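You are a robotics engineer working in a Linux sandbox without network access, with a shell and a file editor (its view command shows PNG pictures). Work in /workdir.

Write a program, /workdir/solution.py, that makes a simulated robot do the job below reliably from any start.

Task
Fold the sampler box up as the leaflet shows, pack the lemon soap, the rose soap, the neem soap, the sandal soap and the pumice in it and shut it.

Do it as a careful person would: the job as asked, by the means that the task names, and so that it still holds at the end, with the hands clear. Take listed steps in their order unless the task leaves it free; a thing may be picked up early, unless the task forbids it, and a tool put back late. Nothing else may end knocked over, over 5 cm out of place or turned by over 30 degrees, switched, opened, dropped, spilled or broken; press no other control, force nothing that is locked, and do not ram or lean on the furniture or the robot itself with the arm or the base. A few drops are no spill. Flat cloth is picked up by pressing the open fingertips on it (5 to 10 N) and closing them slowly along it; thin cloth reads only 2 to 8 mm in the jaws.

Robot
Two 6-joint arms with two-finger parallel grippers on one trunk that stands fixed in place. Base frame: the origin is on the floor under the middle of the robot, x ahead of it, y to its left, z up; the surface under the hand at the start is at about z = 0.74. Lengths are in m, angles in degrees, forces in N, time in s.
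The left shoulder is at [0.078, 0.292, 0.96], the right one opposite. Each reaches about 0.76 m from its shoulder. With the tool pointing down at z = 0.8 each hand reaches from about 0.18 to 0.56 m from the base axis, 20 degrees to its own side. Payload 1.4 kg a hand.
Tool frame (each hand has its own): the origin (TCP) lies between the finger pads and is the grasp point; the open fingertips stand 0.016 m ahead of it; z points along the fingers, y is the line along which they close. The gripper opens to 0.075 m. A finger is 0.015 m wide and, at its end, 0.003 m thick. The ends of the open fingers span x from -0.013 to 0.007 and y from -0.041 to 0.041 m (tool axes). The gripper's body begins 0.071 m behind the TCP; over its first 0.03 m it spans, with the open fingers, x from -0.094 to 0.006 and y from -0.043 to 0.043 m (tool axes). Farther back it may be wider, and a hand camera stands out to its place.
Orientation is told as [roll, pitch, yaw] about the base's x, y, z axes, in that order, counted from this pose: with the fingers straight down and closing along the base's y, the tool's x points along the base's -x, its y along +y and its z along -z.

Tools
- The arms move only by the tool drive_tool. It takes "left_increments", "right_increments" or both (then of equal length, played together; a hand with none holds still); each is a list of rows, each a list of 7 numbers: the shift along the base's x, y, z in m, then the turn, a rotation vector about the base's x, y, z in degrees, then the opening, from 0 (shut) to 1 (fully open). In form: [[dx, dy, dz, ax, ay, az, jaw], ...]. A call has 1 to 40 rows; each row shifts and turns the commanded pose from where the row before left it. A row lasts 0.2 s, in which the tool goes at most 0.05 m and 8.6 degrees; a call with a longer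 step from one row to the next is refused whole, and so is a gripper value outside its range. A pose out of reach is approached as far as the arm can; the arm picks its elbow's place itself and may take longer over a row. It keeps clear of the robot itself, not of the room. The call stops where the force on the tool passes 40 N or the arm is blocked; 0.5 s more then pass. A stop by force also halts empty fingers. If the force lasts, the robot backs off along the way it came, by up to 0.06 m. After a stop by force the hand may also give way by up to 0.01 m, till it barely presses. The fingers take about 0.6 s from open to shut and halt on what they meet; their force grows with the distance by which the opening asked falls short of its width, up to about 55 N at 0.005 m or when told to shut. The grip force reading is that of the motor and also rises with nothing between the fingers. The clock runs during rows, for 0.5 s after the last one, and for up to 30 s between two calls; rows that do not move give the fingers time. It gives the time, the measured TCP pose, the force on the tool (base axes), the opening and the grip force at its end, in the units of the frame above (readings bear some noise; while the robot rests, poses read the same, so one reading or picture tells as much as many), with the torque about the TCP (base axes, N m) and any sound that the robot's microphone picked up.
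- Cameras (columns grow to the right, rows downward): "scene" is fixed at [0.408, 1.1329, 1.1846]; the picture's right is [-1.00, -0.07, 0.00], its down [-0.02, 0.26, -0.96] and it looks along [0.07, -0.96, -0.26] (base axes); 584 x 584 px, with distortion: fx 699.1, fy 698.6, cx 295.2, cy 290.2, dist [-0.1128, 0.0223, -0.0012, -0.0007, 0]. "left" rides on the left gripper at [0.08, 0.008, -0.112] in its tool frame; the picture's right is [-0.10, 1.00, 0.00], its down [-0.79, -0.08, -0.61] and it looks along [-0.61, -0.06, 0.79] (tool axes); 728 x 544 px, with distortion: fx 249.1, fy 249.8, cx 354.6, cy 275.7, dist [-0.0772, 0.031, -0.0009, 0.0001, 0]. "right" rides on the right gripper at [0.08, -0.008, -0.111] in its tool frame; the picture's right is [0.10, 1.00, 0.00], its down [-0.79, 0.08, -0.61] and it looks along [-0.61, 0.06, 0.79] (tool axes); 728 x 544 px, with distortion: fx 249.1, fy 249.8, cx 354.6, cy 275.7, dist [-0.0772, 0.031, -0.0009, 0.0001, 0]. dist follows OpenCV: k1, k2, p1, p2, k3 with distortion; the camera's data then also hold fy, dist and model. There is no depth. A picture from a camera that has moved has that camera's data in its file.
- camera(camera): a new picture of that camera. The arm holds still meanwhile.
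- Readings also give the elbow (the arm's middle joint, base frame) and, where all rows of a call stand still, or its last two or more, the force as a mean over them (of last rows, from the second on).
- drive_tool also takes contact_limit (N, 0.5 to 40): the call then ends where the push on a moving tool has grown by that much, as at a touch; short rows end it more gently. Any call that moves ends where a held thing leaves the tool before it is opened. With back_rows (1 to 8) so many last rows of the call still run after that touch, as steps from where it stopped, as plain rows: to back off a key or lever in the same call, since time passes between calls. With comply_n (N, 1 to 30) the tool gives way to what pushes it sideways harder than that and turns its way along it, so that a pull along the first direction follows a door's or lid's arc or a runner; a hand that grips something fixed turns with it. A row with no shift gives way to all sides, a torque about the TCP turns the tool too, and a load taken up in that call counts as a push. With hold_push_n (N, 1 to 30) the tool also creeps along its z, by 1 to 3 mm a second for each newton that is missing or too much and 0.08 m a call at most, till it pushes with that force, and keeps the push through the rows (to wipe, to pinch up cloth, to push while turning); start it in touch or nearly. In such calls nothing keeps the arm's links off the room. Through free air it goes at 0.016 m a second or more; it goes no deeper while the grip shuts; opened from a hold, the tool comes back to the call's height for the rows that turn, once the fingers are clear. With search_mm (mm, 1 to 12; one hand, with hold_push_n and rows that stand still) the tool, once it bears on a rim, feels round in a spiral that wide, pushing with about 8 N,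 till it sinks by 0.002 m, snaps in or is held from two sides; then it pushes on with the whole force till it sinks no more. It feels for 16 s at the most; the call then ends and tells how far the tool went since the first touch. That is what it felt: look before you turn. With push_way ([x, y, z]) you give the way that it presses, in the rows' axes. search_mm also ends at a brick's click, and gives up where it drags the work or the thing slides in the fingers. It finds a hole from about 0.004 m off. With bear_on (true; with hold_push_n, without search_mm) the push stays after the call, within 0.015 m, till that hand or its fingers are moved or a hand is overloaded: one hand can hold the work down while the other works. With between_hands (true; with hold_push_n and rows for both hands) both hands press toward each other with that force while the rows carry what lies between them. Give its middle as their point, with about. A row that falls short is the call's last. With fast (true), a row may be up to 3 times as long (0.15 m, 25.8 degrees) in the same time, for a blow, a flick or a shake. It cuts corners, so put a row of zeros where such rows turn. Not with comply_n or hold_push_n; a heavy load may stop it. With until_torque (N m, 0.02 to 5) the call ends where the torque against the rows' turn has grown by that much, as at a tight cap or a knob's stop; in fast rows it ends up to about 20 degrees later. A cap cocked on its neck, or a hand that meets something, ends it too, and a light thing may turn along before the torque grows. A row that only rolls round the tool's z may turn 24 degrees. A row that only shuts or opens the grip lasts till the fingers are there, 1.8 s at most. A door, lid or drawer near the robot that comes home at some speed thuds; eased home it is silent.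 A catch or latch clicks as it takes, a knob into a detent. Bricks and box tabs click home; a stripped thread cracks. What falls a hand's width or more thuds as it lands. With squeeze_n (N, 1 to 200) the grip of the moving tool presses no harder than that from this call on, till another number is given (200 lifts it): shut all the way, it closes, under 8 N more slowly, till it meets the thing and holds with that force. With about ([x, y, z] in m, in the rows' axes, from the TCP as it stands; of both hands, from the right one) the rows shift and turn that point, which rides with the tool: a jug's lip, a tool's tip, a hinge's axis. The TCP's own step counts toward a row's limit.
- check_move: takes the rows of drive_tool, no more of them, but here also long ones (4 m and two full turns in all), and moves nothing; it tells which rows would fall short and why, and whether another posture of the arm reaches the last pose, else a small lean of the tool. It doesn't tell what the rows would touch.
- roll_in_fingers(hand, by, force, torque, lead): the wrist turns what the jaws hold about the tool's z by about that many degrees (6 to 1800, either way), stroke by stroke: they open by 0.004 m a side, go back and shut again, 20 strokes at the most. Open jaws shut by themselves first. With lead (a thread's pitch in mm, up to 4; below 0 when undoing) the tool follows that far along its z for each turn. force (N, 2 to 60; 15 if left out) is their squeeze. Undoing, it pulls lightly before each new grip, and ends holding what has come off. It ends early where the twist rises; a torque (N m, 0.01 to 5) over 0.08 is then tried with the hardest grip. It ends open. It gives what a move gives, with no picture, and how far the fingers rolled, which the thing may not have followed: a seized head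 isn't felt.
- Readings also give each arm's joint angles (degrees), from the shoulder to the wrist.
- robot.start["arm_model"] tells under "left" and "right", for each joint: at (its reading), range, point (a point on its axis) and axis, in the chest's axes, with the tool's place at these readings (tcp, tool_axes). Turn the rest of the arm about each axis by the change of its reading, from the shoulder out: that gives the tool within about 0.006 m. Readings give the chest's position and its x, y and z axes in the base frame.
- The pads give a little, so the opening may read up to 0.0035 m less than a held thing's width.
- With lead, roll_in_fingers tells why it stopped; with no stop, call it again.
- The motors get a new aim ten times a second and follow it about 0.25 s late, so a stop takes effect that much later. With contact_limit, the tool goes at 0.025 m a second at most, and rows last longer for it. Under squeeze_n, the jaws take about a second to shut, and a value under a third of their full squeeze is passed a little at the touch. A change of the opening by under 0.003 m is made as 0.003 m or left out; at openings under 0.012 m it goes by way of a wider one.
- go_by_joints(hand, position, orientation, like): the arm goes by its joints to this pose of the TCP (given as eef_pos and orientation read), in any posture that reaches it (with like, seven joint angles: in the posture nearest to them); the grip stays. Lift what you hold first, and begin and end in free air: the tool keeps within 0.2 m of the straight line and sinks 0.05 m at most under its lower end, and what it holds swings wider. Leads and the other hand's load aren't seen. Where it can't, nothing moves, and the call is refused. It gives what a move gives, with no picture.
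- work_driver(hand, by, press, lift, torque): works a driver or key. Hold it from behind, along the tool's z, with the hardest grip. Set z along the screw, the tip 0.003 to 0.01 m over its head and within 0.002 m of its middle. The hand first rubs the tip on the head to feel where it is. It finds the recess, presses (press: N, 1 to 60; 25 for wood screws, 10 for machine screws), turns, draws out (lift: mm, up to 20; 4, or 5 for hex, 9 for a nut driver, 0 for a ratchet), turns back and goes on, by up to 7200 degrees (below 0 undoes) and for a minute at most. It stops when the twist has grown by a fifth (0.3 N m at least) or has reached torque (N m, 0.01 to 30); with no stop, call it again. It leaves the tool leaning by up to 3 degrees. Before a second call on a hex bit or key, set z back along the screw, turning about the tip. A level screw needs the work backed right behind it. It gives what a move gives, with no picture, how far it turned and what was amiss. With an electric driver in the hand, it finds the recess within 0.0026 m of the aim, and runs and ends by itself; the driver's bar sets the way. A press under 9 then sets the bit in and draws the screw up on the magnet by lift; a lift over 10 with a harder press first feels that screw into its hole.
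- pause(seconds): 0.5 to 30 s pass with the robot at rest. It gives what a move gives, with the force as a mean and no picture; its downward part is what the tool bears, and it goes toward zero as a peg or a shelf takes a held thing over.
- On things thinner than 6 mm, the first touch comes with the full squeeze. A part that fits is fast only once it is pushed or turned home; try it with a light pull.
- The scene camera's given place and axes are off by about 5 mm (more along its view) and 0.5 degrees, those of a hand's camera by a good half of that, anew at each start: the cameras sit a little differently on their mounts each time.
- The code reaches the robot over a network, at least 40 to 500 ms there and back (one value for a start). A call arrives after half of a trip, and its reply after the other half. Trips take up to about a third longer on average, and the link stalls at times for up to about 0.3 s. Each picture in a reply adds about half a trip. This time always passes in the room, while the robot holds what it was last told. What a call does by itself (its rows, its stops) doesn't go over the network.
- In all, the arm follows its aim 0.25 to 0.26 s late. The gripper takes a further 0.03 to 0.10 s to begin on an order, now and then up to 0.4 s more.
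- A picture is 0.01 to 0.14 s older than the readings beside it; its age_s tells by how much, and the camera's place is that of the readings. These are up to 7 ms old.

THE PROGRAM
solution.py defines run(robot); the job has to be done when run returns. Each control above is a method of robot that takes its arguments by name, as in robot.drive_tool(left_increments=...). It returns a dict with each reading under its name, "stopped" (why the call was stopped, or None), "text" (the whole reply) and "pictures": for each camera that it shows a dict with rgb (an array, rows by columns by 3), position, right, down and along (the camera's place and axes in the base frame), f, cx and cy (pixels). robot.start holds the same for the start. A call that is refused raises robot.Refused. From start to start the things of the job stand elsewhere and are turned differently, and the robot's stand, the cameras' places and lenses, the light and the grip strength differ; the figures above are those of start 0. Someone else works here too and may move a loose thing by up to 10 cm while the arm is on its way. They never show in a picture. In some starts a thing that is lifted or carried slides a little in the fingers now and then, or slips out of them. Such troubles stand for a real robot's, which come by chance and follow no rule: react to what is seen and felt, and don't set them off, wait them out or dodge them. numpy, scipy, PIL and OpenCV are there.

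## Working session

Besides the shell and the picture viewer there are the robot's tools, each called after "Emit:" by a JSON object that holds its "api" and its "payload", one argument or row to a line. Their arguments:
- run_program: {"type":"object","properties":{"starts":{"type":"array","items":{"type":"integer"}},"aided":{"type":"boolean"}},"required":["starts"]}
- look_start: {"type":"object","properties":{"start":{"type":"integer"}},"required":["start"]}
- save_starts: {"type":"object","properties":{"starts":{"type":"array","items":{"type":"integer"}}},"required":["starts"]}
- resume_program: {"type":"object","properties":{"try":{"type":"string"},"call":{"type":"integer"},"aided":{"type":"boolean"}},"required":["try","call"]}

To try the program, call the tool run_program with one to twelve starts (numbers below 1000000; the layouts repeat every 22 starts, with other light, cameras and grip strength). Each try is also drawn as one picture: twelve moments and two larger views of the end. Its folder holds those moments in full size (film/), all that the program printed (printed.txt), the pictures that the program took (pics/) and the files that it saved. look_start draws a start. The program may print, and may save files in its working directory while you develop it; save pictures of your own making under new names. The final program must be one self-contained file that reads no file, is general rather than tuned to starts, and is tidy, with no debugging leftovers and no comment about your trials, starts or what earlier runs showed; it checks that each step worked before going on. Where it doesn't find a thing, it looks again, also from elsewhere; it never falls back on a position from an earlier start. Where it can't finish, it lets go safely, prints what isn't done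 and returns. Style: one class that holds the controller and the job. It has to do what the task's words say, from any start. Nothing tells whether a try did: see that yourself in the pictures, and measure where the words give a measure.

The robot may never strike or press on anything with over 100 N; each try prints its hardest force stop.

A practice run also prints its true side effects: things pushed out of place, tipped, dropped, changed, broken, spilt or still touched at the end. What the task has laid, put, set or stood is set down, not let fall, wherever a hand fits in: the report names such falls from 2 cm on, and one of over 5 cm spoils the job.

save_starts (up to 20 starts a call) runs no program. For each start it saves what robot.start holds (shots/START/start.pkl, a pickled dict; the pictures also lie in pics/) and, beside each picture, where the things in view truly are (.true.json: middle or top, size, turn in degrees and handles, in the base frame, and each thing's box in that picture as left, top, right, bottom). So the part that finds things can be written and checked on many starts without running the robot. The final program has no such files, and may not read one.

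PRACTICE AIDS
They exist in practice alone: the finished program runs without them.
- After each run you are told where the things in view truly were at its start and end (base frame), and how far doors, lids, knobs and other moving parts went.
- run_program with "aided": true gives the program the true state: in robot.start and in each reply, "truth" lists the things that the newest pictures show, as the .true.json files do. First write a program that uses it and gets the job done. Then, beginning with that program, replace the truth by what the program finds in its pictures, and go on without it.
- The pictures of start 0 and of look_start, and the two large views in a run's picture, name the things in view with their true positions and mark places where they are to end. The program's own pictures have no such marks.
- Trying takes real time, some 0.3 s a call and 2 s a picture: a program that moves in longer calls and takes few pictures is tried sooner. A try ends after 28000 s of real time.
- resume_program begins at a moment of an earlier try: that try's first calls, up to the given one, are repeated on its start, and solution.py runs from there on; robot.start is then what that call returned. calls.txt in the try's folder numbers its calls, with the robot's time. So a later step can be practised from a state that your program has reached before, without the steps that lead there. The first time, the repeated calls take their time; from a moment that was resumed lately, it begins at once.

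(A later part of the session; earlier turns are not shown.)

View /workdir/runs/108_start112/film.png

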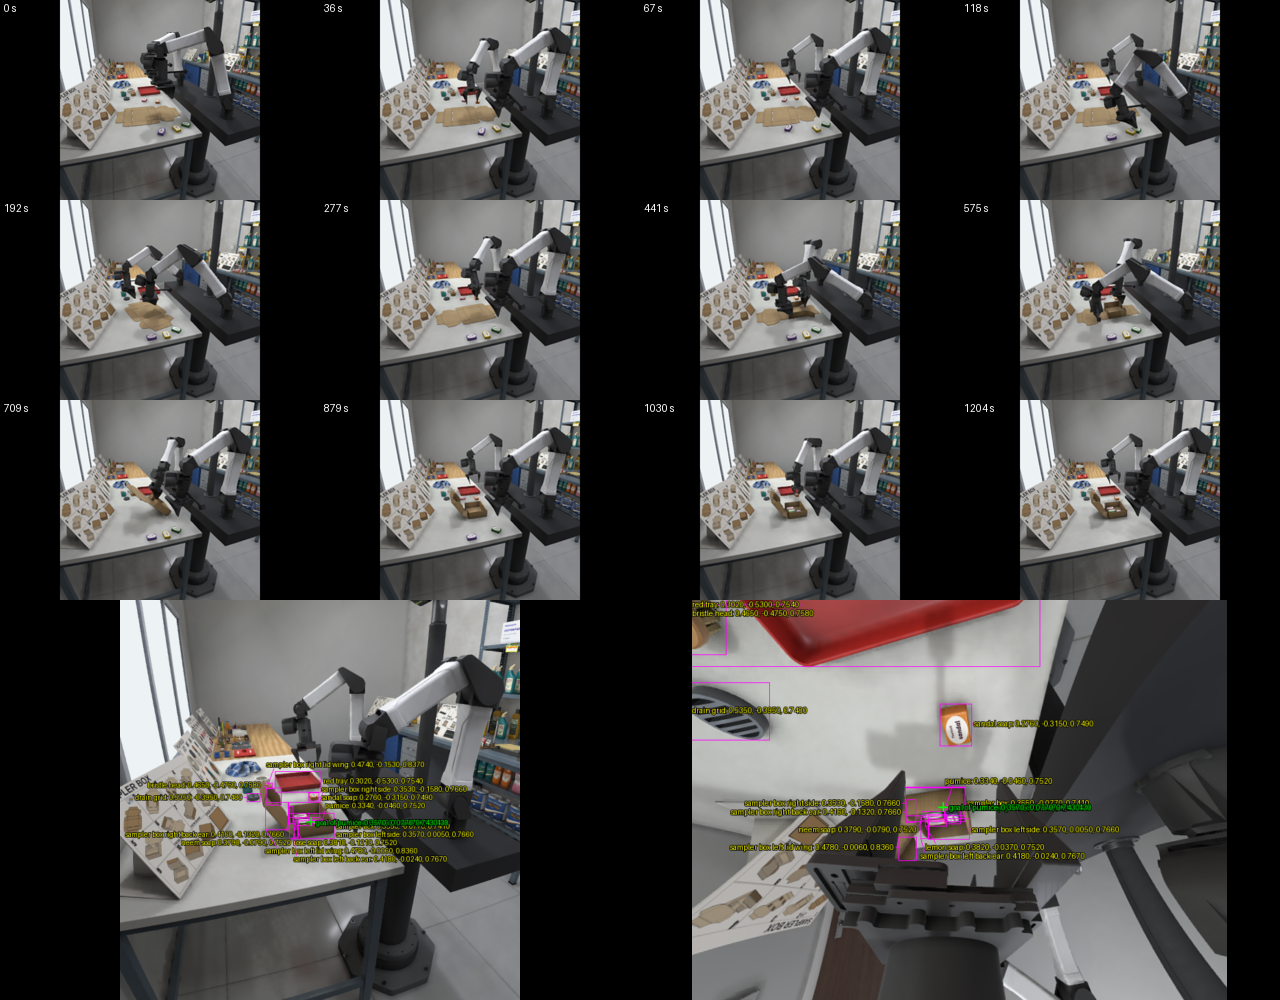

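```bash
cd /workdir && wc -l prog/*.py && cat prog/e_table.py
```

```text
   321 prog/a_geo.py
   250 prog/b_see.py
   144 prog/c_find.py
   428 prog/d_ctl.py
   349 prog/e_table.py
   220 prog/f_tray.py
   222 prog/g_lid.py
    73 prog/h_job.py
  2007 total
    # ------------------------------------------------------------ the table

    def find_box(self):
        """Finds the box with the scene camera, else with a hand's camera."""
        if not any(self.recover(self.picture(s), np.arange(-180, 180, 6)) for s in (0, *SIDES)):
            raise RuntimeError('the box is not to be seen')
        self.reframe()

    def survey(self):
        """Looks at the blank from several postures of each hand, which tells the arms' errors, and maps the table."""
        self.find_box()
        views = [self.look(s) for s in (*SIDES, 0)]
        middle = np.clip(self.origin, (340, -90, 0), (370, 90, 0))
        for s in sorted(SIDES, key=lambda s: s * self.read_pose(s)[0][1]):
            self.park(-s)
            for place, R in (((-20, s * 170, 210), upright(0, 5)), ((20, s * 110, 170), upright(0, -25)),
                             ((-10, s * 40, 80), upright(0, 5)), ((-20, s * 30, 130), upright(s * 5, -5, -s * 70)),
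                             ((0, s * 40, 80), sideways(s, 38))):
                self.travel(s, Goal(middle + place, R, 75))
                views.append(self.look(s))
        self.map_table([self.aimed(view) for view in views + [self.look(0)] if view])

    def map_table(self, views):
        """Finds the soaps, the table's near and left edges, and how far each spot is from other things."""
        for name in SOAPS:
            found = [soap for view in views for soap in soaps_in(view, name)[:1] if soap.likely]
            votes = [sum(b.match - 0.6 for b in found if np.linalg.norm(a.place - b.place) < 25) for a in found]
            agreed = [soap for soap, vote in zip(found, votes) if vote > 0.8 * max(votes)]
            if agreed:
                self.soaps[name] = max(agreed, key=lambda soap: soap.whole + soap.match - 0.1 * soap.blur)
        places = np.array([self.origin] + [soap.place for soap in self.soaps.values()])
        near, left = places[:, 0].min(), places[:, 1].max()
        self.near_edge = near - table_reach(views, vec(near, self.origin[1], 0), -EX)
        self.left_edge = left + table_reach(views, vec(self.near_edge + 240, left, 0), EY)
        bare = np.any([bare_table(view) for view in views], 0) | (distance_to(footprint(self.things())) < 19)
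        self.clutter = distance_to(~bare & (self.on_table() > 20))
        self.work_y = min(np.arange(-95, 96, 10.0), key=self.trouble_at)
        self.far = 1 if self.work_y < 0 else -1

    def on_table(self):
        """How far each spot of the map lies inside the table's edges."""
        return np.minimum(GRID[..., 0] - self.near_edge, self.left_edge - GRID[..., 1])

    def stage_x(self, stage, y):
        """How far out the box stands for a stage: clear of the robot, on the table, short of what stands behind it."""
        wanted, least, overhang = {'walls': (358, 350, 107), 'front': (398, 384, 102), 'lid': (378, 368, 100)}[stage]
        while wanted > least and lookup(self.clutter, vec(wanted, y, 0) + BLANK[BLANK[:, 0] > 200]).min() < 10:
            wanted -= 2
        return max(wanted, min(self.near_edge + overhang, 385 if stage == 'walls' else 440))

    def slid(self, x, y, shifted_by, turned_by):
        """The box's origin and axes at these shares of its shift and its turn to a place, lid away from the robot."""
        start, R = self.origin + 52 * self.axes[:, 0], Rz(wrap(self.state[5]) * (1 - turned_by))
        return start + shifted_by * (vec(x + 52, y, 0) - start) - 52 * R[:, 0], R

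    def off_work_area(self, y):
        """How far each spot of the map is from where the blank and the fingers will pass."""
        first, last = self.stage_x('walls', y), self.stage_x('front', y)
        solids = [origin + BLANK @ R.T for origin, R in (self.slid(first, y, t, t) for t in np.linspace(0, 1, 25))]
        solids += [vec(last, y, 0) + BLANK, cuboid((first - 140, last + 120), (y - 150, y + 150), (0,))]
        return distance_to(footprint(solids))

    def in_the_way(self, y):
        area = self.off_work_area(y)
        return [name for name, soap in self.soaps.items()
                if lookup(area, soap_corners(soap)).min() < (10, 3, 3, 0)[min(3, self.laid_aside[name])]]

    def trouble_at(self, y):
        """How awkward it would be to fold the box at this y."""
        x, far_out = self.stage_x('walls', y), self.stage_x('front', y)
        flank = np.array([vec(x + u, y + s * 150, 0) for u in range(-110, 240, 10) for s in SIDES])
        cramped = max(0, y + 150 - self.left_edge) + max(0, 15 - lookup(self.clutter, flank).min())
        stretched = max(0, abs(y) - 70 + 1.5 * (x - 358)) + 0.3 * max(0, 35 - abs(y))
        trouble, area = 10 * cramped + 4 * max(0, 398 - far_out) + stretched, self.off_work_area(y)
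        for name in self.in_the_way(y):
            spot, cost = self.free_spot(name, 1 if self.soaps[name].place[1] > y else -1, area)
            area = np.minimum(area, np.linalg.norm(GRID - spot, axis=2) - 25)
            trouble += 20 + 0.15 * cost
        return trouble

    def drag_blank(self):
        """Slides the flat blank toward its place under a fingertip of each hand, and turns it by up to 55 degrees."""
        def carried(way):
            return [on((self.axes.T @ (origin - self.origin), self.axes.T @ R), way)._replace(axes=way.axes)
                    for origin, R in poses]

        place, heading = (self.stage_x('walls', self.work_y), self.work_y), wrap(self.state[5])
        share = min(1, 55 / max(abs(heading), 1))
        stroke = share * math.hypot(np.linalg.norm(self.slid(*place, 1, 0)[0] - self.origin), 3 * heading)
        # The blank trails the soft wrists, so they go too far and come back.
        poses = [self.slid(*place, t * (1 + 18 / stroke), t * (1 + 48 / stroke)) for t in np.linspace(0, share, 9)]
        poses.append(self.slid(*place, share, share))
        across, obstacles, paths = poses[4][1].T @ EY, self.things()[len(PANELS):], {}
        for s in SIDES:
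            postures = [self.axes.T @ upright(s * lean, -pitch) for lean in (20, 30, 40) for pitch in (0, 15, 28)]
            options = [carried(Way(s * 100 * across + 3 * EZ, R, 0, lowest_tip(R))) for R in postures]
            paths[s] = max(options, key=lambda path: min(5, *(self.ease(s, way, obstacles) for way in path[::8])))
        self.park(-1)
        for s in SIDES:
            self.approach(s, shifted(paths[s][0], z=70))
        self.move({s: [shifted(path[0], z=9)] for s, path in paths.items()})
        self.move({s: [path[0]._replace(push=-9 * EZ)] for s, path in paths.items()}, step=3)
        self.move({s: [way._replace(push=-9 * EZ) for way in path[1:]] for s, path in paths.items()}, step=12)
        self.move({s: [path[-1], shifted(path[-1], z=70)] for s, path in paths.items()})
        self.state[:2], self.state[5] = poses[-1][0][:2], heading * (1 - share)
        self.doubt(10, 5)
        self.reframe()

    def place_blank(self):
        """Brings the blank to where its side walls are folded."""
        for _ in range(8):
            s = max(SIDES, key=lambda s: self.angle('side', s) - 15 * s * self.far)
            off = np.r_[self.origin[:2] - (self.stage_x('walls', self.work_y), self.work_y), wrap(self.state[5])]
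            if (np.abs(off) < ((10, 15, 5) if self.folded(('side', s), 55) else (15, 22, 9))).all():
                return
            if self.folded(('side', s), 55):
                self.grip_side(s, 'walls', 0, 13)
                self.unpinch(s)
            else:
                self.drag_blank()
            if not (self.look(s) or self.look(0)):
                self.find_box()
        raise RuntimeError('the box does not slide to its place')

    # ------------------------------------------------------------ the soaps

    def radial(self, s, place, pitch, roll=0):
        """Tool axes that point away from a hand's shoulder, over a place of the table."""
        return Rz(math.degrees(math.atan2(place[1] - s * 300, place[0] - 60))) @ upright(0, -pitch, roll)

    def hover(self, place, height):
        """Takes the nearer hand to where its camera sees a place of the table. Gives that hand."""
        s = 1 if place[1] > 0 else -1
        shoulder = vec(60, s * 300, 0)
        out = vec(*place[:2], 0) - shoulder
        way = self.way_to(shoulder + unit(out) * np.clip(np.linalg.norm(out) - 30, 230, 420) + height * EZ,
                          self.radial(s, place, 20), 75)
        self.park(-s, place)
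        self.travel(s, way if self.ease(s, way, self.things()) > 3 else shifted(way, z=230 - height))
        return s

    def seek(self, name):
        """Looks for a soap with the scene camera, then with a hand from above, and from close by where it may lie."""
        for place in (None, (380, 170), (380, -200), (520, 30), (520, -30), (300, -400), (300, 340), None):
            if self.spot(self.hover(place, 210) if place else 0, name):
                return
            if any(self.spot(self.hover(sign, 110), name) for sign in self.signs[:2]):
                return
        raise RuntimeError(f'the {name} is not to be seen')

    def spot(self, s, name):
        """Notes where a new picture shows a soap, and whether that is in the box; or else where it may lie."""
        view = self.picture(s)
        if self.learn(view):
            self.reframe()
        found = [soap for soap in soaps_in(self.aimed(view), name)
                 if soap.match > (0.8 if lookup(self.clutter, soap.place) < 8 else 0.45)]
        self.signs = [soap.place for soap in found]
        if not found or not found[0].likely:
            return None
        soap = found[0]
        self.soaps[name] = soap
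        u, v, _ = self.axes.T @ (soap.place - self.origin)
        self.packed.pop(name, None)
        if self.locked and abs(u) < 48 and abs(v) < 66:
            free = set(SLOTS) - set(self.packed.values())
            self.packed[name] = min(free, key=lambda slot: math.dist(slot[:2], (u, v)))
        return soap

    def at_soap(self, grip, place, yaw, slack=16):
        """The hand round a soap that lies at a place of the table."""
        size = self.soaps[grip.name].size
        return self.way_to(place + (size[2] / 2 - 7) * EZ, Rz(yaw) @ upright(0, -grip.pitch),
                           size[0 if grip.by_ends else 1] + slack, vec(-4, 0, 9))

    def ease(self, s, way, obstacles):
        """How easily a hand gets to a way point, by its reach and by what it has to keep clear of. Below 0: not."""
        p, R, _ = self.pose(s, way)
        q, margin = inverse(s, p, R)
        if margin < 4:
            return margin - 24
        solids = self.arm(s, q, way.jaw)
        points = np.vstack(solids)
        aside = lookup(self.clutter, points[points[:, 2] < 48]).min(initial=12)
        beam = clearance(solids + arm_solids(s, q, p, R, way.jaw), [BEAM], 30)
        return min(margin - 4, clearance(solids, obstacles, 12) - 2, beam - 14, 0.7 * aside + 1,
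                   np.vstack(solids[10:])[:, 2].min() - 22, 0.1 * (s * p[1] + 210))

    def grips(self, name, obstacles=None):
        """The ways to take a soap where it lies. A hand that has missed it there ranks lower."""
        def rated(grip):
            way = self.at_soap(grip, soap.place, grip.yaw)
            ease = min(self.ease(grip.s, shifted(way, z=z), obstacles) for z in (0, 40))
            return grip._replace(ease=ease - 5 * self.missed[name, grip.s])

        soap, obstacles = self.soaps[name], obstacles or self.things(but=name)
        return [rated(Grip(0, s, name, bool(k % 2), soap.yaw + 90 * k, pitch))
                for s in SIDES for k in range(4) for pitch in (5, 14, 22, 32, 40)]

    def pick(self, grip):
        """Looks at the soap from close by, takes it and lifts it a little. False if it isn't where it was seen."""
        s, name, soap = grip.s, grip.name, self.soaps[grip.name]
        self.missed[name, s] += 1
        self.park(-s, soap.place)
        self.travel(s, backed(self.at_soap(grip, soap.place, grip.yaw), 60)._replace(jaw=75))
        seen = self.spot(s, name)
        if not seen:
            del self.soaps[name]
        if not seen or np.linalg.norm(seen.place - soap.place) > 20 or abs(wrap(seen.yaw - soap.yaw, 180)) > 20:
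            self.missed[name, s] -= 1
            return False
        way = self.at_soap(grip, seen.place, grip.yaw + wrap(seen.yaw - soap.yaw, 180))
        self.move({s: [backed(way, 26), backed(way, 22)]})
        self.move({s: [way]}, step=10)
        self.move({s: [way._replace(jaw=0)]}, squeeze_n=18)
        if abs(self.width(s) - (way.jaw - 17.5)) > 5:
            raise RuntimeError(f'the fingers missed the {name}')
        self.held[s], self.missed[name, s] = name, 0
        self.rise(s, 32)
        return True

    def check_hold(self, s):
        if self.width(s) < 12:
            name = self.held.pop(s)
            del self.soaps[name]
            raise RuntimeError(f'the {name} has slipped out')

    def put(self, grip, way, in_box=False):
        """Carries the soap to a way point, sets it down and looks whether it lies there."""
        s, shut = grip.s, way._replace(jaw=0)
        self.check_hold(s)
        self.travel(s, shifted(shut, z=62 if in_box else 32))
        if in_box:
            if not (self.look(s) or self.look(0)):
                raise RuntimeError('the box is not to be seen')
            self.travel(s, shifted(shut, z=58))
        self.check_hold(s)
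        self.move({s: [shifted(shut, z=10)]}, step=20)
        self.move({s: [shifted(shut, z=-1)]}, step=5)
        del self.held[s]
        above = shifted(way, (25 - way.place[0]) * in_box, 0, 80)._replace(jaw=75)
        self.move({s: [way, way, shifted(way, z=25), shifted(way, z=70), above]}, squeeze_n=200)
        if in_box:
            self.expect_lid(self.angle('back'), self.angle('lid'), 3)
        if not self.spot(s, grip.name):
            del self.soaps[grip.name]

    def free_spot(self, name, s, area):
        """The nearest spot for a soap that a hand reaches well, clear of an area and of all else; and its cost."""
        others = distance_to(footprint(self.things(but=name)))
        room = np.min([self.clutter - 45, 3 * (self.on_table() - 36), others - 50, area - 38, GRID[..., 0] - 255], 0)
        reach = np.linalg.norm(GRID[..., :2] - (60, s * 300), axis=2)
        cost = np.linalg.norm(GRID - self.soaps[name].place, axis=2) + 4 * np.maximum(0, reach - 410)
        cost += 40 * np.maximum(0, -room) - 2 * np.minimum(room, 12) + 4 * np.maximum(0, 220 - reach)
        return GRID[np.unravel_index(cost.argmin(), cost.shape)], cost.min()

    def shift_soap(self, name, area):
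        """Lays a soap out of an area, where it is easy to take."""
        soap = self.soaps[name]
        grip = max(self.grips(name), key=lambda grip: grip.ease - 0.05 * grip.pitch + 0.01 * grip.s * soap.place[1])
        if grip.ease < -1:
            return self.slide_soap(name, area)
        spot, obstacles = self.free_spot(name, grip.s, area)[0] + (0, 0, soap.place[2]), self.things(but=name)
        yaw = max((0, -30 * grip.s, -90 * grip.s, 30 * grip.s),
                  key=lambda yaw: min(5, self.ease(grip.s, self.at_soap(grip, spot, yaw), obstacles)))
        if self.pick(grip):
            self.put(grip, self.at_soap(grip, spot, yaw))
            self.laid_aside[name] += 1

    def slide_soap(self, name, area):
        """Slides a soap that can't be taken where it lies, under a fingertip, toward where it can."""
        def on_top(s, pitch, roll):
            R = self.radial(s, self.soaps[name].place, pitch, roll)
            return self.way_to(self.soaps[name].place * (1, 1, 2), R, 0, lowest_tip(R))

        def merit(posture):
            ease = min(self.ease(posture[0], backed(on_top(*posture), by), obstacles) for by in (0, 75))
            return min(4, ease) + 0.001 * posture[0] * self.soaps[name].place[1] - 0.03 * abs(posture[1])

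        obstacles = self.things(but=name)
        postures = [posture for posture in product(SIDES, (20, -20, 30, 38, 44, 50, 56), (0, 60, -60, 90, -90))
                    if merit(posture) > -5]
        if not postures:
            raise RuntimeError(f'the {name} is out of reach')
        posture = max(postures, key=lambda posture: merit(posture) - 2 * self.missed[name, posture])
        self.missed[name, posture] += 1
        s, self.missed[name, 1], self.missed[name, -1] = posture[0], 0, 0
        self.park(-s, self.soaps[name].place)
        self.travel(s, backed(on_top(*posture), 75)._replace(jaw=75))
        if self.spot(s, name):
            way, stroke = on_top(*posture), self.free_spot(name, s, area)[0] - self.soaps[name].place * (1, 1, 0)
            ahead, length = self.axes.T @ unit(stroke), np.clip(np.linalg.norm(stroke) + 10, 40, 90)
            end = shifted(way, *(length * ahead))
            self.rise(s, 0, 0)
            self.move({s: [backed(way, 40), shifted(way, z=14)]})
            self.move({s: [shifted(way, *(by * ahead))._replace(push=pull * ahead - 7 * EZ)
                           for by, pull in ((0, 0), (5, 3), (length, 3))] + [end]}, step=8)
            self.move({s: [shifted(end, z=20), backed(end, 75)._replace(jaw=75)]})
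            self.laid_aside[name] += 1
            self.missed[name, posture] = 0
        place = self.soaps[name].place
        for near in [near for near, soap in self.soaps.items() if np.linalg.norm(soap.place - place) < 150]:
            if near not in self.packed and not self.spot(s, near):
                del self.soaps[near]

    def find_soaps(self):
        for name in SOAPS:
            if name not in self.soaps:
                self.seek(name)

    def ill_placed(self):
        """The soaps that lie where the box is to be folded, or where they would be hard to take once it stands."""
        box = box_solids(np.r_[self.stage_x('lid', self.work_y), self.work_y, 0, 0, 0, 0, OPEN_BOX])
        names = self.in_the_way(self.work_y) or [
            name for name in self.soaps if self.tackled[name] < 5
            and not any(grip.ease > 2 and grip.pitch < 35 for grip in self.grips(name, box))]
        return sorted(names, key=lambda name: self.soaps[name].place[0])

    def clear_way(self):
        self.find_soaps()
        for name in self.ill_placed()[:1]:
            self.tackled[name] += 1
            self.shift_soap(name, self.off_work_area(self.work_y))

    def pack_next(self):
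        """Packs the soap that is easiest to pack, or else lays one where it will be easy."""
        def in_slot(grip, slot):
            place = self.origin + self.axes @ vec(*slot[:2], 3 + self.soaps[grip.name].place[2])
            return self.at_soap(grip, place, self.state[5], 4)

        def merit(grip, slot):
            wings = [box[FOLDS.index(('wing', s))] for s in SIDES]
            ease = min(3, grip.ease, self.ease(grip.s, in_slot(grip, slot), ends + wings))
            return ease - 0.1 * grip.pitch + 2.5 * (abs(slot[1]) > 40)

        self.find_soaps()
        loose = [name for name in SOAPS if name not in self.packed]
        grips = [grip for name in loose for grip in self.grips(name) if grip.ease > 0]
        free, box = [slot for slot in SLOTS if slot not in self.packed.values()], box_solids(self.state)
        ends = [box[FOLDS.index(fold)] for fold in ('front', 'inner', 'back', 'lid', 'flap')]
        choices = [(grip, slot) for grip in grips for slot in free if slot[2] == grip.by_ends and grip.pitch < 35
                   and self.ease(grip.s, in_slot(grip, slot), ends) > 0]
        if choices:
            grip, slot = max(choices, key=lambda choice: merit(*choice))
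            if self.pick(grip):
                self.put(grip, in_slot(grip, slot), True)
        elif loose:
            self.shift_soap(max(grips).name if grips else loose[0], distance_to(footprint(box)) - 25)
```

```bash
cd /workdir && cat prog/d_ctl.py
```

```text
# ---------------------------------------------------------------- the robot and the job

# Where a point of the tool is to go, in the box's axes, and the force with which it is to push there.
Way = namedtuple('Way', 'place axes jaw point push', defaults=(PAD, None))
# A pose of the tool in the terms of the robot's readings.
Goal = namedtuple('Goal', 'p R jaw')
# How a hand takes a soap: by its ends or by its sides, and how well it can.
Grip = namedtuple('Grip', 'ease s name by_ends yaw pitch')
# The soaps' places in the box, and whether the hand holds them by their ends there.
SLOTS = [(25, 43, False), (25, -43, False), (25, 0, False), (-27, 31, True), (-27, -31, True)]
BLANK = np.vstack(SLABS)
# The folds of the open box, as it stands to be packed.
OPEN_BOX = [90, 81, 99, 40, 25, 58] + 2 * [90, 90, 90, 100]
CAMERA_MODES = {0: slice(20, 26), 1: slice(26, 43), -1: slice(43, 60)}
LOCAL_ERROR = vec(2, 2, 1.5, 0.25, 0.25, 0.25)
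PLAY = vec(0.5, 0.5, 0.4, 0.15, 0.15, 0.12)
FRONT_EDGE = vec(-65.5, 0, 1)


def likeness(a, b):
    """How alike the arm's local errors are at two sets of joint angles."""
    return np.exp(-0.5 * ((np.array(a)[:, None] - np.array(b)) ** 2).sum(2) / 25 ** 2)


def within_limits(s, goal, point):
    """The goal, turned about a point of the tool as far as it takes to keep the wrist within reach and range."""
    for _ in range(8):
        q = inverse(s, goal.p, goal.R)[0]
        excess = q - np.clip(q, JOINT_LOW + 1.5, JOINT_HIGH - 1.5)
        excess[3] += np.sign(q[3]) * np.clip(33 - q[2], 0, 6)
        if np.abs(excess[3:]).max() < 0.2:
            break
        R = forward(s, q - excess * (0, 0, 0, 0.35, 1, 1))[1]
        goal = Goal(goal.p + (goal.R - R) @ point, R, goal.jaw)
    return goal


def shifted(way, x=0, y=0, z=0):
    return way._replace(place=way.place + vec(x, y, z), push=None)


def backed(way, by):
    return shifted(way, *(-by * way.axes[:, 2]))


def on(frame, way):
    """A way point given in a frame of its own, in the box's axes."""
    origin, R = frame
    push = None if way.push is None else R @ way.push
    return way._replace(place=origin + R @ way.place, axes=R @ way.axes, push=push)


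def wing_grip(s, frame, fold=0, jaw=0, out=0, along=62, lean=50, upright_by=0, under=0):
    """The hand at a wing that is folded so far; out < -12 takes it over the crease, onto the lid itself."""
    R = Rx(s * fold)
    place = vec(along, s * 77, -under) + R @ (0, s * (12 + out), 0)
    return on(frame, Way(place, R @ Ry(90 - upright_by) @ sideways(s, lean), jaw))


def flap_grip(s, frame, fold=0, jaw=0, out=0):
    R = Ry(90 - fold) @ sideways(s, 55)
    return on(frame, Way(119.2 * EX + Ry(-fold) @ (12, s * 48, 0) - out * R[:, 2], R, jaw))


class BoxFolder:
    """Keeps one joint estimate of the box's pose and folds and of the arms' and cameras' errors, and works by it."""

    def __init__(self, robot):
        self.robot, self.reading = robot, robot.start
        self.mishaps = RuntimeError, ValueError, KeyError, robot.Refused
        self.goal = {s: Goal(*self.read_pose(s), min(75, self.width(s))) for s in SIDES}
        self.state = np.r_[400, np.zeros(59)]
        self.spread = np.diag(np.r_[np.ones(6), np.full(14, 0.5), 5, 5, 5, 0.5, 0.5, 0.5, np.ones(34)] ** 2)
        self.visited = {s: SimpleNamespace(q=[], columns=[], whiten=None) for s in SIDES}
        self.mounts, self.recent = {s: [] for s in SIDES}, []
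        self.origin, self.axes = vec(400, 0, 0), np.eye(3)
        self.soaps, self.packed, self.held, self.missed = {}, {}, {}, Counter()
        self.laid_aside, self.tackled, self.signs = Counter(), Counter(), []
        self.near_edge = self.left_edge = self.clutter = self.work_y = None
        self.far, self.clicks, self.locked = 1, 0, False

    # ------------------------------------------------------------ readings and estimates

    def call(self, tool, **arguments):
        reply = getattr(self.robot, tool)(**arguments)
        if tool != 'camera':
            self.reading = reply
        self.clicks += reply['text'].partition('heard:')[2].count('click')
        return reply

    def read_pose(self, s):
        R = Rotation.from_euler('xyz', self.reading[HAND[s] + '_orientation'], degrees=True).as_matrix()
        return np.array(self.reading[HAND[s] + '_eef_pos']) * 1000 - TABLE, R @ DOWN

    def width(self, s):
        return self.reading[HAND[s] + '_gripper_width'] * 1000

    def error_map(self, s, q):
        """The matrix that gives a tool's pose error from the state, and the share of it that no picture has told."""
        M = np.zeros((6, len(self.state)))
        M[:, CAMERA_MODES[s]] = error_modes(s, q)
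        visited = self.visited[s]
        if not visited.q:
            return M, 1.0
        weights = visited.whiten @ likeness(visited.q, [q])[:, 0]
        M[:, visited.columns] = np.kron(weights, np.diag(LOCAL_ERROR))
        return M, max(0, 1 - weights @ weights)

    def visit(self, s, q):
        """Adds the local error at a new posture to the state."""
        if self.error_map(s, q)[1] > 0.08:
            visited = self.visited[s]
            visited.q.append(q)
            visited.columns += range(len(self.state), len(self.state) + 6)
            visited.whiten = np.linalg.inv(np.linalg.cholesky(likeness(visited.q, visited.q)))
            self.state, self.spread = np.r_[self.state, np.zeros(6)], block_diag(self.spread, np.eye(6))

    def true_pose(self, s, p, R):
        error = self.error_map(s, inverse(s, p, R)[0])[0] @ self.state
        return p + error[:3], turn(error[3:]) @ R

    def tip(self, s, point=PAD):
        """Where a point of the tool is, in the box's axes."""
        p, R = self.true_pose(s, *self.read_pose(s))
        return self.axes.T @ (p + R @ point - self.origin)

    def arm(self, s, q=None, jaw=None):
        q = inverse(s, *self.read_pose(s))[0] if q is None else q
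        return arm_solids(s, q, *self.true_pose(s, *forward(s, q)), self.width(s) if jaw is None else jaw)

    def angle(self, *fold):
        return self.state[5 + FOLDS.index(fold if len(fold) > 1 else fold[0])]

    def sure(self, fold):
        return fold == 'base' or self.spread[(5 + FOLDS.index(fold),) * 2] < 16.1

    def folded(self, fold, least):
        return self.sure(fold) and self.angle(fold) > least

    def reset(self, i, value, sigma):
        self.state[i], self.spread[i], self.spread[:, i] = value, 0, 0
        self.spread[i, i], self.recent = sigma ** 2, []

    def expect(self, fold, angle, sigma):
        self.reset(5 + FOLDS.index(fold), angle, sigma)

    def doubt(self, shift=3, heading=2, lean=0.4):
        """The box has been touched: it lies on the table, about where it was."""
        for i, sigma in ((0, shift), (1, shift), (5, heading)):
            self.spread[i, i] += sigma ** 2
        for i, sigma in ((2, lean), (3, lean), (4, lean)):
            self.reset(i, 0, sigma)

    def reframe(self):
        """Lays the box's axes where the tray stands, or would stand if it weren't tipped over its front edge."""
        self.axes = Rz(self.state[5])
        self.origin = (self.state[:3] + self.axes @ (Ry(self.state[4]) @ FRONT_EDGE - FRONT_EDGE)) * (1, 1, 0)

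    # ------------------------------------------------------------ looking

    def picture(self, s):
        """A new picture of a hand's camera, or of the scene camera (s = 0), with what is known of its error."""
        name = HAND.get(s, 'scene')
        view = make_view(self.call('camera', camera=name)['pictures'][name])
        view.pivot, view.noise = view.eye, 0.3 * PLAY
        view.errors = np.eye(len(self.state))[CAMERA_MODES[0]]
        if s:
            view.pivot, R = self.read_pose(s)
            if self.width(s) > 70 and len(self.mounts[s]) < 9:
                offset = find_fingertips(view, view.pivot, R, self.width(s))
                self.mounts[s] += [offset] if offset is not None and np.abs(offset).max() < 12 else []
            if self.mounts[s]:
                view.eye = view.eye - R @ np.median(self.mounts[s], 0)
            q = inverse(s, view.pivot, R)[0]
            self.visit(s, q)
            view.errors, untold = self.error_map(s, q)
            view.noise = np.sqrt(PLAY ** 2 + untold * LOCAL_ERROR ** 2)
        aimed = self.aimed(view)
        screen_off(aimed, BEAM_FRONT, 3)
        for hand in SIDES:
            solids = self.arm(hand)
            margin = 1 if hand == s else 6 if len(self.visited[hand].q) > 2 else 20
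            screen_off(aimed, solids[:-5] if hand == s else solids, margin)
        return view

    def aimed(self, view):
        return moved(view, view.errors @ self.state[:view.errors.shape[1]], view.pivot)

    def fit(self, view):
        """The estimate as it would be after a picture, and how well the picture's edges match each panel."""
        G = np.vstack([np.eye(20, len(self.state)), view.errors])
        prior, spread = G @ self.state, G @ self.spread @ G.T + np.diag(np.r_[np.full(20, 0.02), view.noise] ** 2)
        found, information, hits, shown = track(view, view.pivot, prior, spread, [self.aimed(v) for v in self.recent])
        stiffness = np.linalg.inv(spread)
        gain = self.spread @ G.T @ stiffness
        spread = self.spread - gain @ (spread - np.linalg.inv(information)) @ gain.T
        return SimpleNamespace(state=self.state + gain @ (found - prior), spread=(spread + spread.T) / 2, hits=hits,
                               shown=shown, surprise=(found - prior) @ stiffness @ (found - prior))

    def learn(self, view):
        """Takes in what a picture tells of the box. False where the box isn't where it was expected."""
        view.fit = fit = self.fit(view)
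        amiss = np.flatnonzero(fit.hits[1:] < 0.4 * fit.shown[1:] - 2.5) + 1
        worst = amiss[np.argsort((fit.hits - fit.shown)[amiss])].tolist()
        for suspects in (worst[:1], worst[1:2], worst)[:len(worst) * (fit.hits.sum() > 30)]:
            spread = self.spread
            self.spread = spread.copy()
            for k in np.flatnonzero(CARRIED[:, suspects].any(1)):
                self.spread[5 + k, 5 + k] += (45 if k in suspects else 3) ** 2
            again, self.spread = self.fit(view), spread
            if again.hits.sum() > fit.hits.sum() + 8:
                view.fit = fit = again
                break
        if fit.hits.sum() < max(20, 0.7 * fit.shown.sum()) or fit.surprise > 90:
            return False
        self.state, self.spread, self.recent = fit.state, fit.spread, self.recent[-2:] + [view]
        return True

    def recover(self, view, headings):
        """Looks for the box all over a picture, as after someone has moved it."""
        before = self.state.copy(), self.spread.copy()
        found, score = search_box(self.aimed(view), self.state, headings)
        if score > 0.2:
            for i, sigma in enumerate((10, 12, 0.5, 0.5, 0.5, 4)):
                self.reset(i, found[i], sigma)
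            if self.learn(view) and view.fit.hits.sum() > 40:
                return True
        self.state, self.spread = before
        return False

    def find_lid(self, view):
        """Looks for the lid at all its angles: first by the box's silhouette, then by its edges."""
        def matched(angles, sigma=3.9):
            self.expect('back', angles[0], sigma)
            self.expect('lid', angles[1], sigma)
            return self.fit(view).hits.sum()

        back, lid, doubt = lid_by_silhouette(self.aimed(view), self.state)
        if doubt < 12:
            near = [(min(back + a, 90), lid - 1.5 * a + b) for a in (0, -6, 6, -12, 12) for b in (0, -6, 6)]
            matched(max(near, key=matched))

    def look(self, s):
        """Updates the estimate from a new picture, and gives that picture if the box was found in it."""
        view = self.picture(s)
        lid_lost = self.locked and not (self.sure('back') and self.sure('lid'))
        for _ in range(2):
            origin, before = self.origin, (self.state.copy(), self.spread.copy())
            if lid_lost:
                self.find_lid(view)
            if not (self.learn(view) or self.recover(view, self.state[5] + np.arange(-42, 43, 6))):
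                self.state, self.spread = before
                return None
            self.reframe()
            if not lid_lost or np.linalg.norm(self.origin - origin) < 8:
                break
        return view

    # ------------------------------------------------------------ moving

    def way_to(self, place, R, jaw, point=PAD):
        """A way point that is given in the robot's axes."""
        return Way(self.axes.T @ (place - self.origin), self.axes.T @ R, jaw, point)

    def pose(self, s, way):
        """What a hand's readings are when it is at a way point."""
        wanted = self.axes @ way.axes
        place = self.origin + self.axes @ np.array(way.place, float) - wanted @ way.point
        p, R = place, wanted
        for _ in range(3):
            error = self.error_map(s, inverse(s, p, R)[0])[0] @ self.state
            p, R = place - error[:3], turn(-error[3:]) @ wanted
        return Goal(p, R, way.jaw)

    def aim(self, s, way):
        """The goal that takes a hand to a way point."""
        if isinstance(way, Goal):
            return within_limits(s, way, PAD)
        return self.pushing(s, within_limits(s, self.pose(s, way), way.point), way.push, way.point)

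    def pushing(self, s, goal, force, point=PAD):
        """The goal beyond this one at which the soft joints exert a force (in the box's axes) there."""
        q, margin = inverse(s, goal.p, goal.R)
        if force is None or margin < -10:
            return goal
        give = jacobian(s, q, point)[0] @ (self.axes @ np.array(force, float)) / JOINT_STIFFNESS
        return Goal(*forward(s, q + np.degrees(give)), goal.jaw)

    def move(self, paths, step=30, swing=7, **options):
        """Takes the hands along their paths together, in rows of at most step mm and swing degrees."""
        paths = {s: [self.aim(s, way) for way in ways] for s, ways in paths.items()}
        rows, at, leads_to = {s: [] for s in paths}, {s: self.goal[s] for s in paths}, []
        for i in range(max(map(len, paths.values()))):
            to = {s: path[min(i, len(path) - 1)] for s, path in paths.items()}
            legs = {s: np.r_[to[s].p - at[s].p, turn_of(to[s].R @ at[s].R.T)] for s in paths}
            count = max(math.ceil(max(np.linalg.norm(leg[:3]) / step, np.linalg.norm(leg[3:]) / swing, 0.5))
                        for leg in legs.values())
            for s, leg in legs.items():
                jaws = np.clip(np.linspace(at[s].jaw, to[s].jaw, count + 1)[1:] / 75, 0, 1)
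                rows[s] += [np.r_[leg[:3] / 1000 / count, leg[3:] / count, jaw].tolist() for jaw in jaws]
            at, leads_to = to, leads_to + count * [i]
        for first in range(0, len(leads_to), 40):
            reply = self.call('drive_tool', **{HAND[s] + '_increments': rows[s][first:first + 40] for s in rows},
                              **options)
            short = [s for s in SIDES if reply['stopped'] or f'{HAND[s]} hand out of reach' in reply['text']]
            if short:
                break
        self.goal.update(at)
        for s in short:
            self.goal[s] = Goal(*self.read_pose(s), self.goal[s].jaw)
        emptied = re.search(r'row (\d+) \((\w+) hand.*left the tool', reply['stopped'] or '')
        if emptied:
            row, hand = first + int(emptied[1]) - 1, 1 if emptied[2] == 'left' else -1
            self.soaps.pop(self.held.pop(hand, None), None)
            # Open fingers that slide off the card were not meant to hold it.
            if hand in rows and rows[hand][row][6] > 0.1:
                self.goal.update({s: self.goal[s]._replace(jaw=75 * rows[s][row][6]) for s in rows})
                rest = {s: path[leads_to[row]:] or path[-1:] for s, path in paths.items()}
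                return self.move(rest, step, swing, **options)
        if reply['stopped']:
            raise RuntimeError(reply['stopped'])
        if any(np.linalg.norm(self.goal[s].p - at[s].p) > 10 for s in short if s in at):
            raise RuntimeError('a hand could not reach its place')

    def pause(self, seconds):
        self.call('pause', seconds=seconds)

    def rise(self, s, by, jaw=None):
        goal = self.goal[s]
        self.move({s: [Goal(goal.p + by * EZ, goal.R, goal.jaw if jaw is None else jaw)]})

    def things(self, but=None):
        """The box's panels and the soaps that lie on the table."""
        lying = self.soaps.keys() - self.packed.keys() - {but, *self.held.values()}
        return box_solids(self.state) + [soap_corners(self.soaps[name]) for name in lying]

    def room(self, s, q, jaw, obstacles):
        """How much nearer than wanted a hand at q comes to the box, the robot or what stands on the table."""
        solids = self.arm(s, q, jaw)
        as_read = arm_solids(s, q, *forward(s, q), jaw)
        load = [cuboid((-32, 32), (-32, 32), (-12, 18)) + solids[0].mean(0) - 8 * EZ] if s in self.held else []
        return vec(clearance(solids + load, obstacles.box, 15), clearance(solids, obstacles.arm, 25),
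                   clearance(as_read, obstacles.robot, 18), min(45, *(solid[:, 2].min() for solid in solids + load)))

    def plan(self, s, goal):
        """Joint angles along a path to the goal that keeps clear of everything."""
        other = inverse(-s, *self.read_pose(-s))[0]
        obstacles = SimpleNamespace(box=self.things(), arm=self.arm(-s) + [BEAM],
                                    robot=arm_solids(-s, other, *forward(-s, other), self.width(-s)) + [BEAM])
        jaw, ends = max(goal.jaw, self.width(s)), [self.goal[s], goal]
        start, end = [inverse(s, e.p, e.R)[0] for e in ends]
        wanted = np.minimum(self.room(s, start, jaw, obstacles), self.room(s, end, jaw, obstacles)) - 2
        lack = {}

        def leg(a, b):
            far = np.linalg.norm(forward(s, a)[0] - forward(s, b)[0])
            return np.linspace(a, b, 2 + int(max(np.abs(b - a).max() / 7, far / 40)))[1:]

        def lack_on(a, b):
            if (*a, *b) not in lack:
                lack[(*a, *b)] = max((wanted - self.room(s, q, jaw, obstacles)).max()
                                     for q in np.linspace(a, b, 2 * len(leg(a, b)) + 1)[1:])
            return lack[(*a, *b)]

        vias = []
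        for e in ends:
            ways = [45 * EZ, -50 * e.R[:, 2], 100 * EZ, vec(0, s * 90, 30), vec(0, s * 140, 90), vec(-40, s * 60, 90)]
            vias.append([q for q, margin in (inverse(s, e.p + way, e.R) for way in ways) if margin > 1])
        routes = [[]] + [[q] for q in vias[0] + vias[1]] + [[a, b] for a in vias[0] for b in vias[1]]
        routes = [list(zip([start] + route, route + [end])) for route in routes]
        routes.sort(key=lambda route: sum(len(leg(a, b)) for a, b in route))
        best = next((route for route in routes if all(lack_on(a, b) <= 0 for a, b in route)), None)
        best = best or min(routes, key=lambda route: max(lack_on(a, b) for a, b in route))
        return [q for a, b in best for q in leg(a, b)]

    def travel(self, s, way):
        """Takes a hand through free air to a way point, and lets it come to rest."""
        goal = self.aim(s, way)
        if inverse(s, goal.p, goal.R)[1] < -2:
            raise RuntimeError('a place is out of reach')
        if goal.jaw < self.goal[s].jaw - 10:
            self.rise(s, 0, goal.jaw)
        self.move({s: [Goal(*forward(s, q), goal.jaw) for q in self.plan(s, goal)] + [goal]}, step=48, swing=8.4)
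        p, R = self.read_pose(s)
        if np.linalg.norm(p - goal.p) > 5 or np.linalg.norm(turn_of(R @ goal.R.T)) > 3:
            self.goal[s] = Goal(p, R, goal.jaw)
            self.move({s: [goal]})

    def park(self, s, beside=None):
        """Takes a hand out of the way, to its own side of the box and of another place."""
        out = min(380, s * self.origin[1] + 290)
        out = out if beside is None else np.clip(s * beside[1] + 290, out, 500)
        place = vec(280, s * out, 150 + 0.7 * max(0, out - 380))
        if np.linalg.norm(self.goal[s].p - place) > 40:
            self.travel(s, Goal(place, upright(s * 25, 0, -s * 70), 75))

    def servo(self, paths, **options):
        """Moves as move does, then makes up for what the hands fell short under the load."""
        self.move(paths, **options)
        ends = {s: path[-1] for s, path in paths.items()}
        lags = {s: np.clip((way.place - self.tip(s, way.point)) * (1.1, 1, 0.8), -8, 8) for s, way in ends.items()}
        self.move({s: [way._replace(place=way.place + lags[s])] for s, way in ends.items()}, **options)

    def approach(self, s, way):
        """Takes a hand to a way point near its work, and makes sure from there of where the box is."""
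        self.travel(s, way)
        origin, heading = self.origin, self.state[5]
        if not self.look(s):
            raise RuntimeError('the box is not to be seen')
        if np.linalg.norm(self.origin - origin) > 25 or abs(self.state[5] - heading) > 8:
            raise RuntimeError('the box has been moved')

    def inspect(self, s):
        """Looks at the box, first with this hand, until all its folds are known."""
        for hand, u, lean in ((s, 0, 10), (-s, 0, 10), (s, -50, 25), (-s, -50, 25)):
            self.park(-hand)
            self.travel(hand, Way(vec(u, hand * 30, 110), sideways(hand, lean), 75))
            if self.look(hand) and all(self.sure(fold) for fold in FOLDS):
                return

    def repeat(self, done, step):
        for _ in range(3):
            if not done():
                step()
        if not done():
            raise RuntimeError('a fold does not stay')
```

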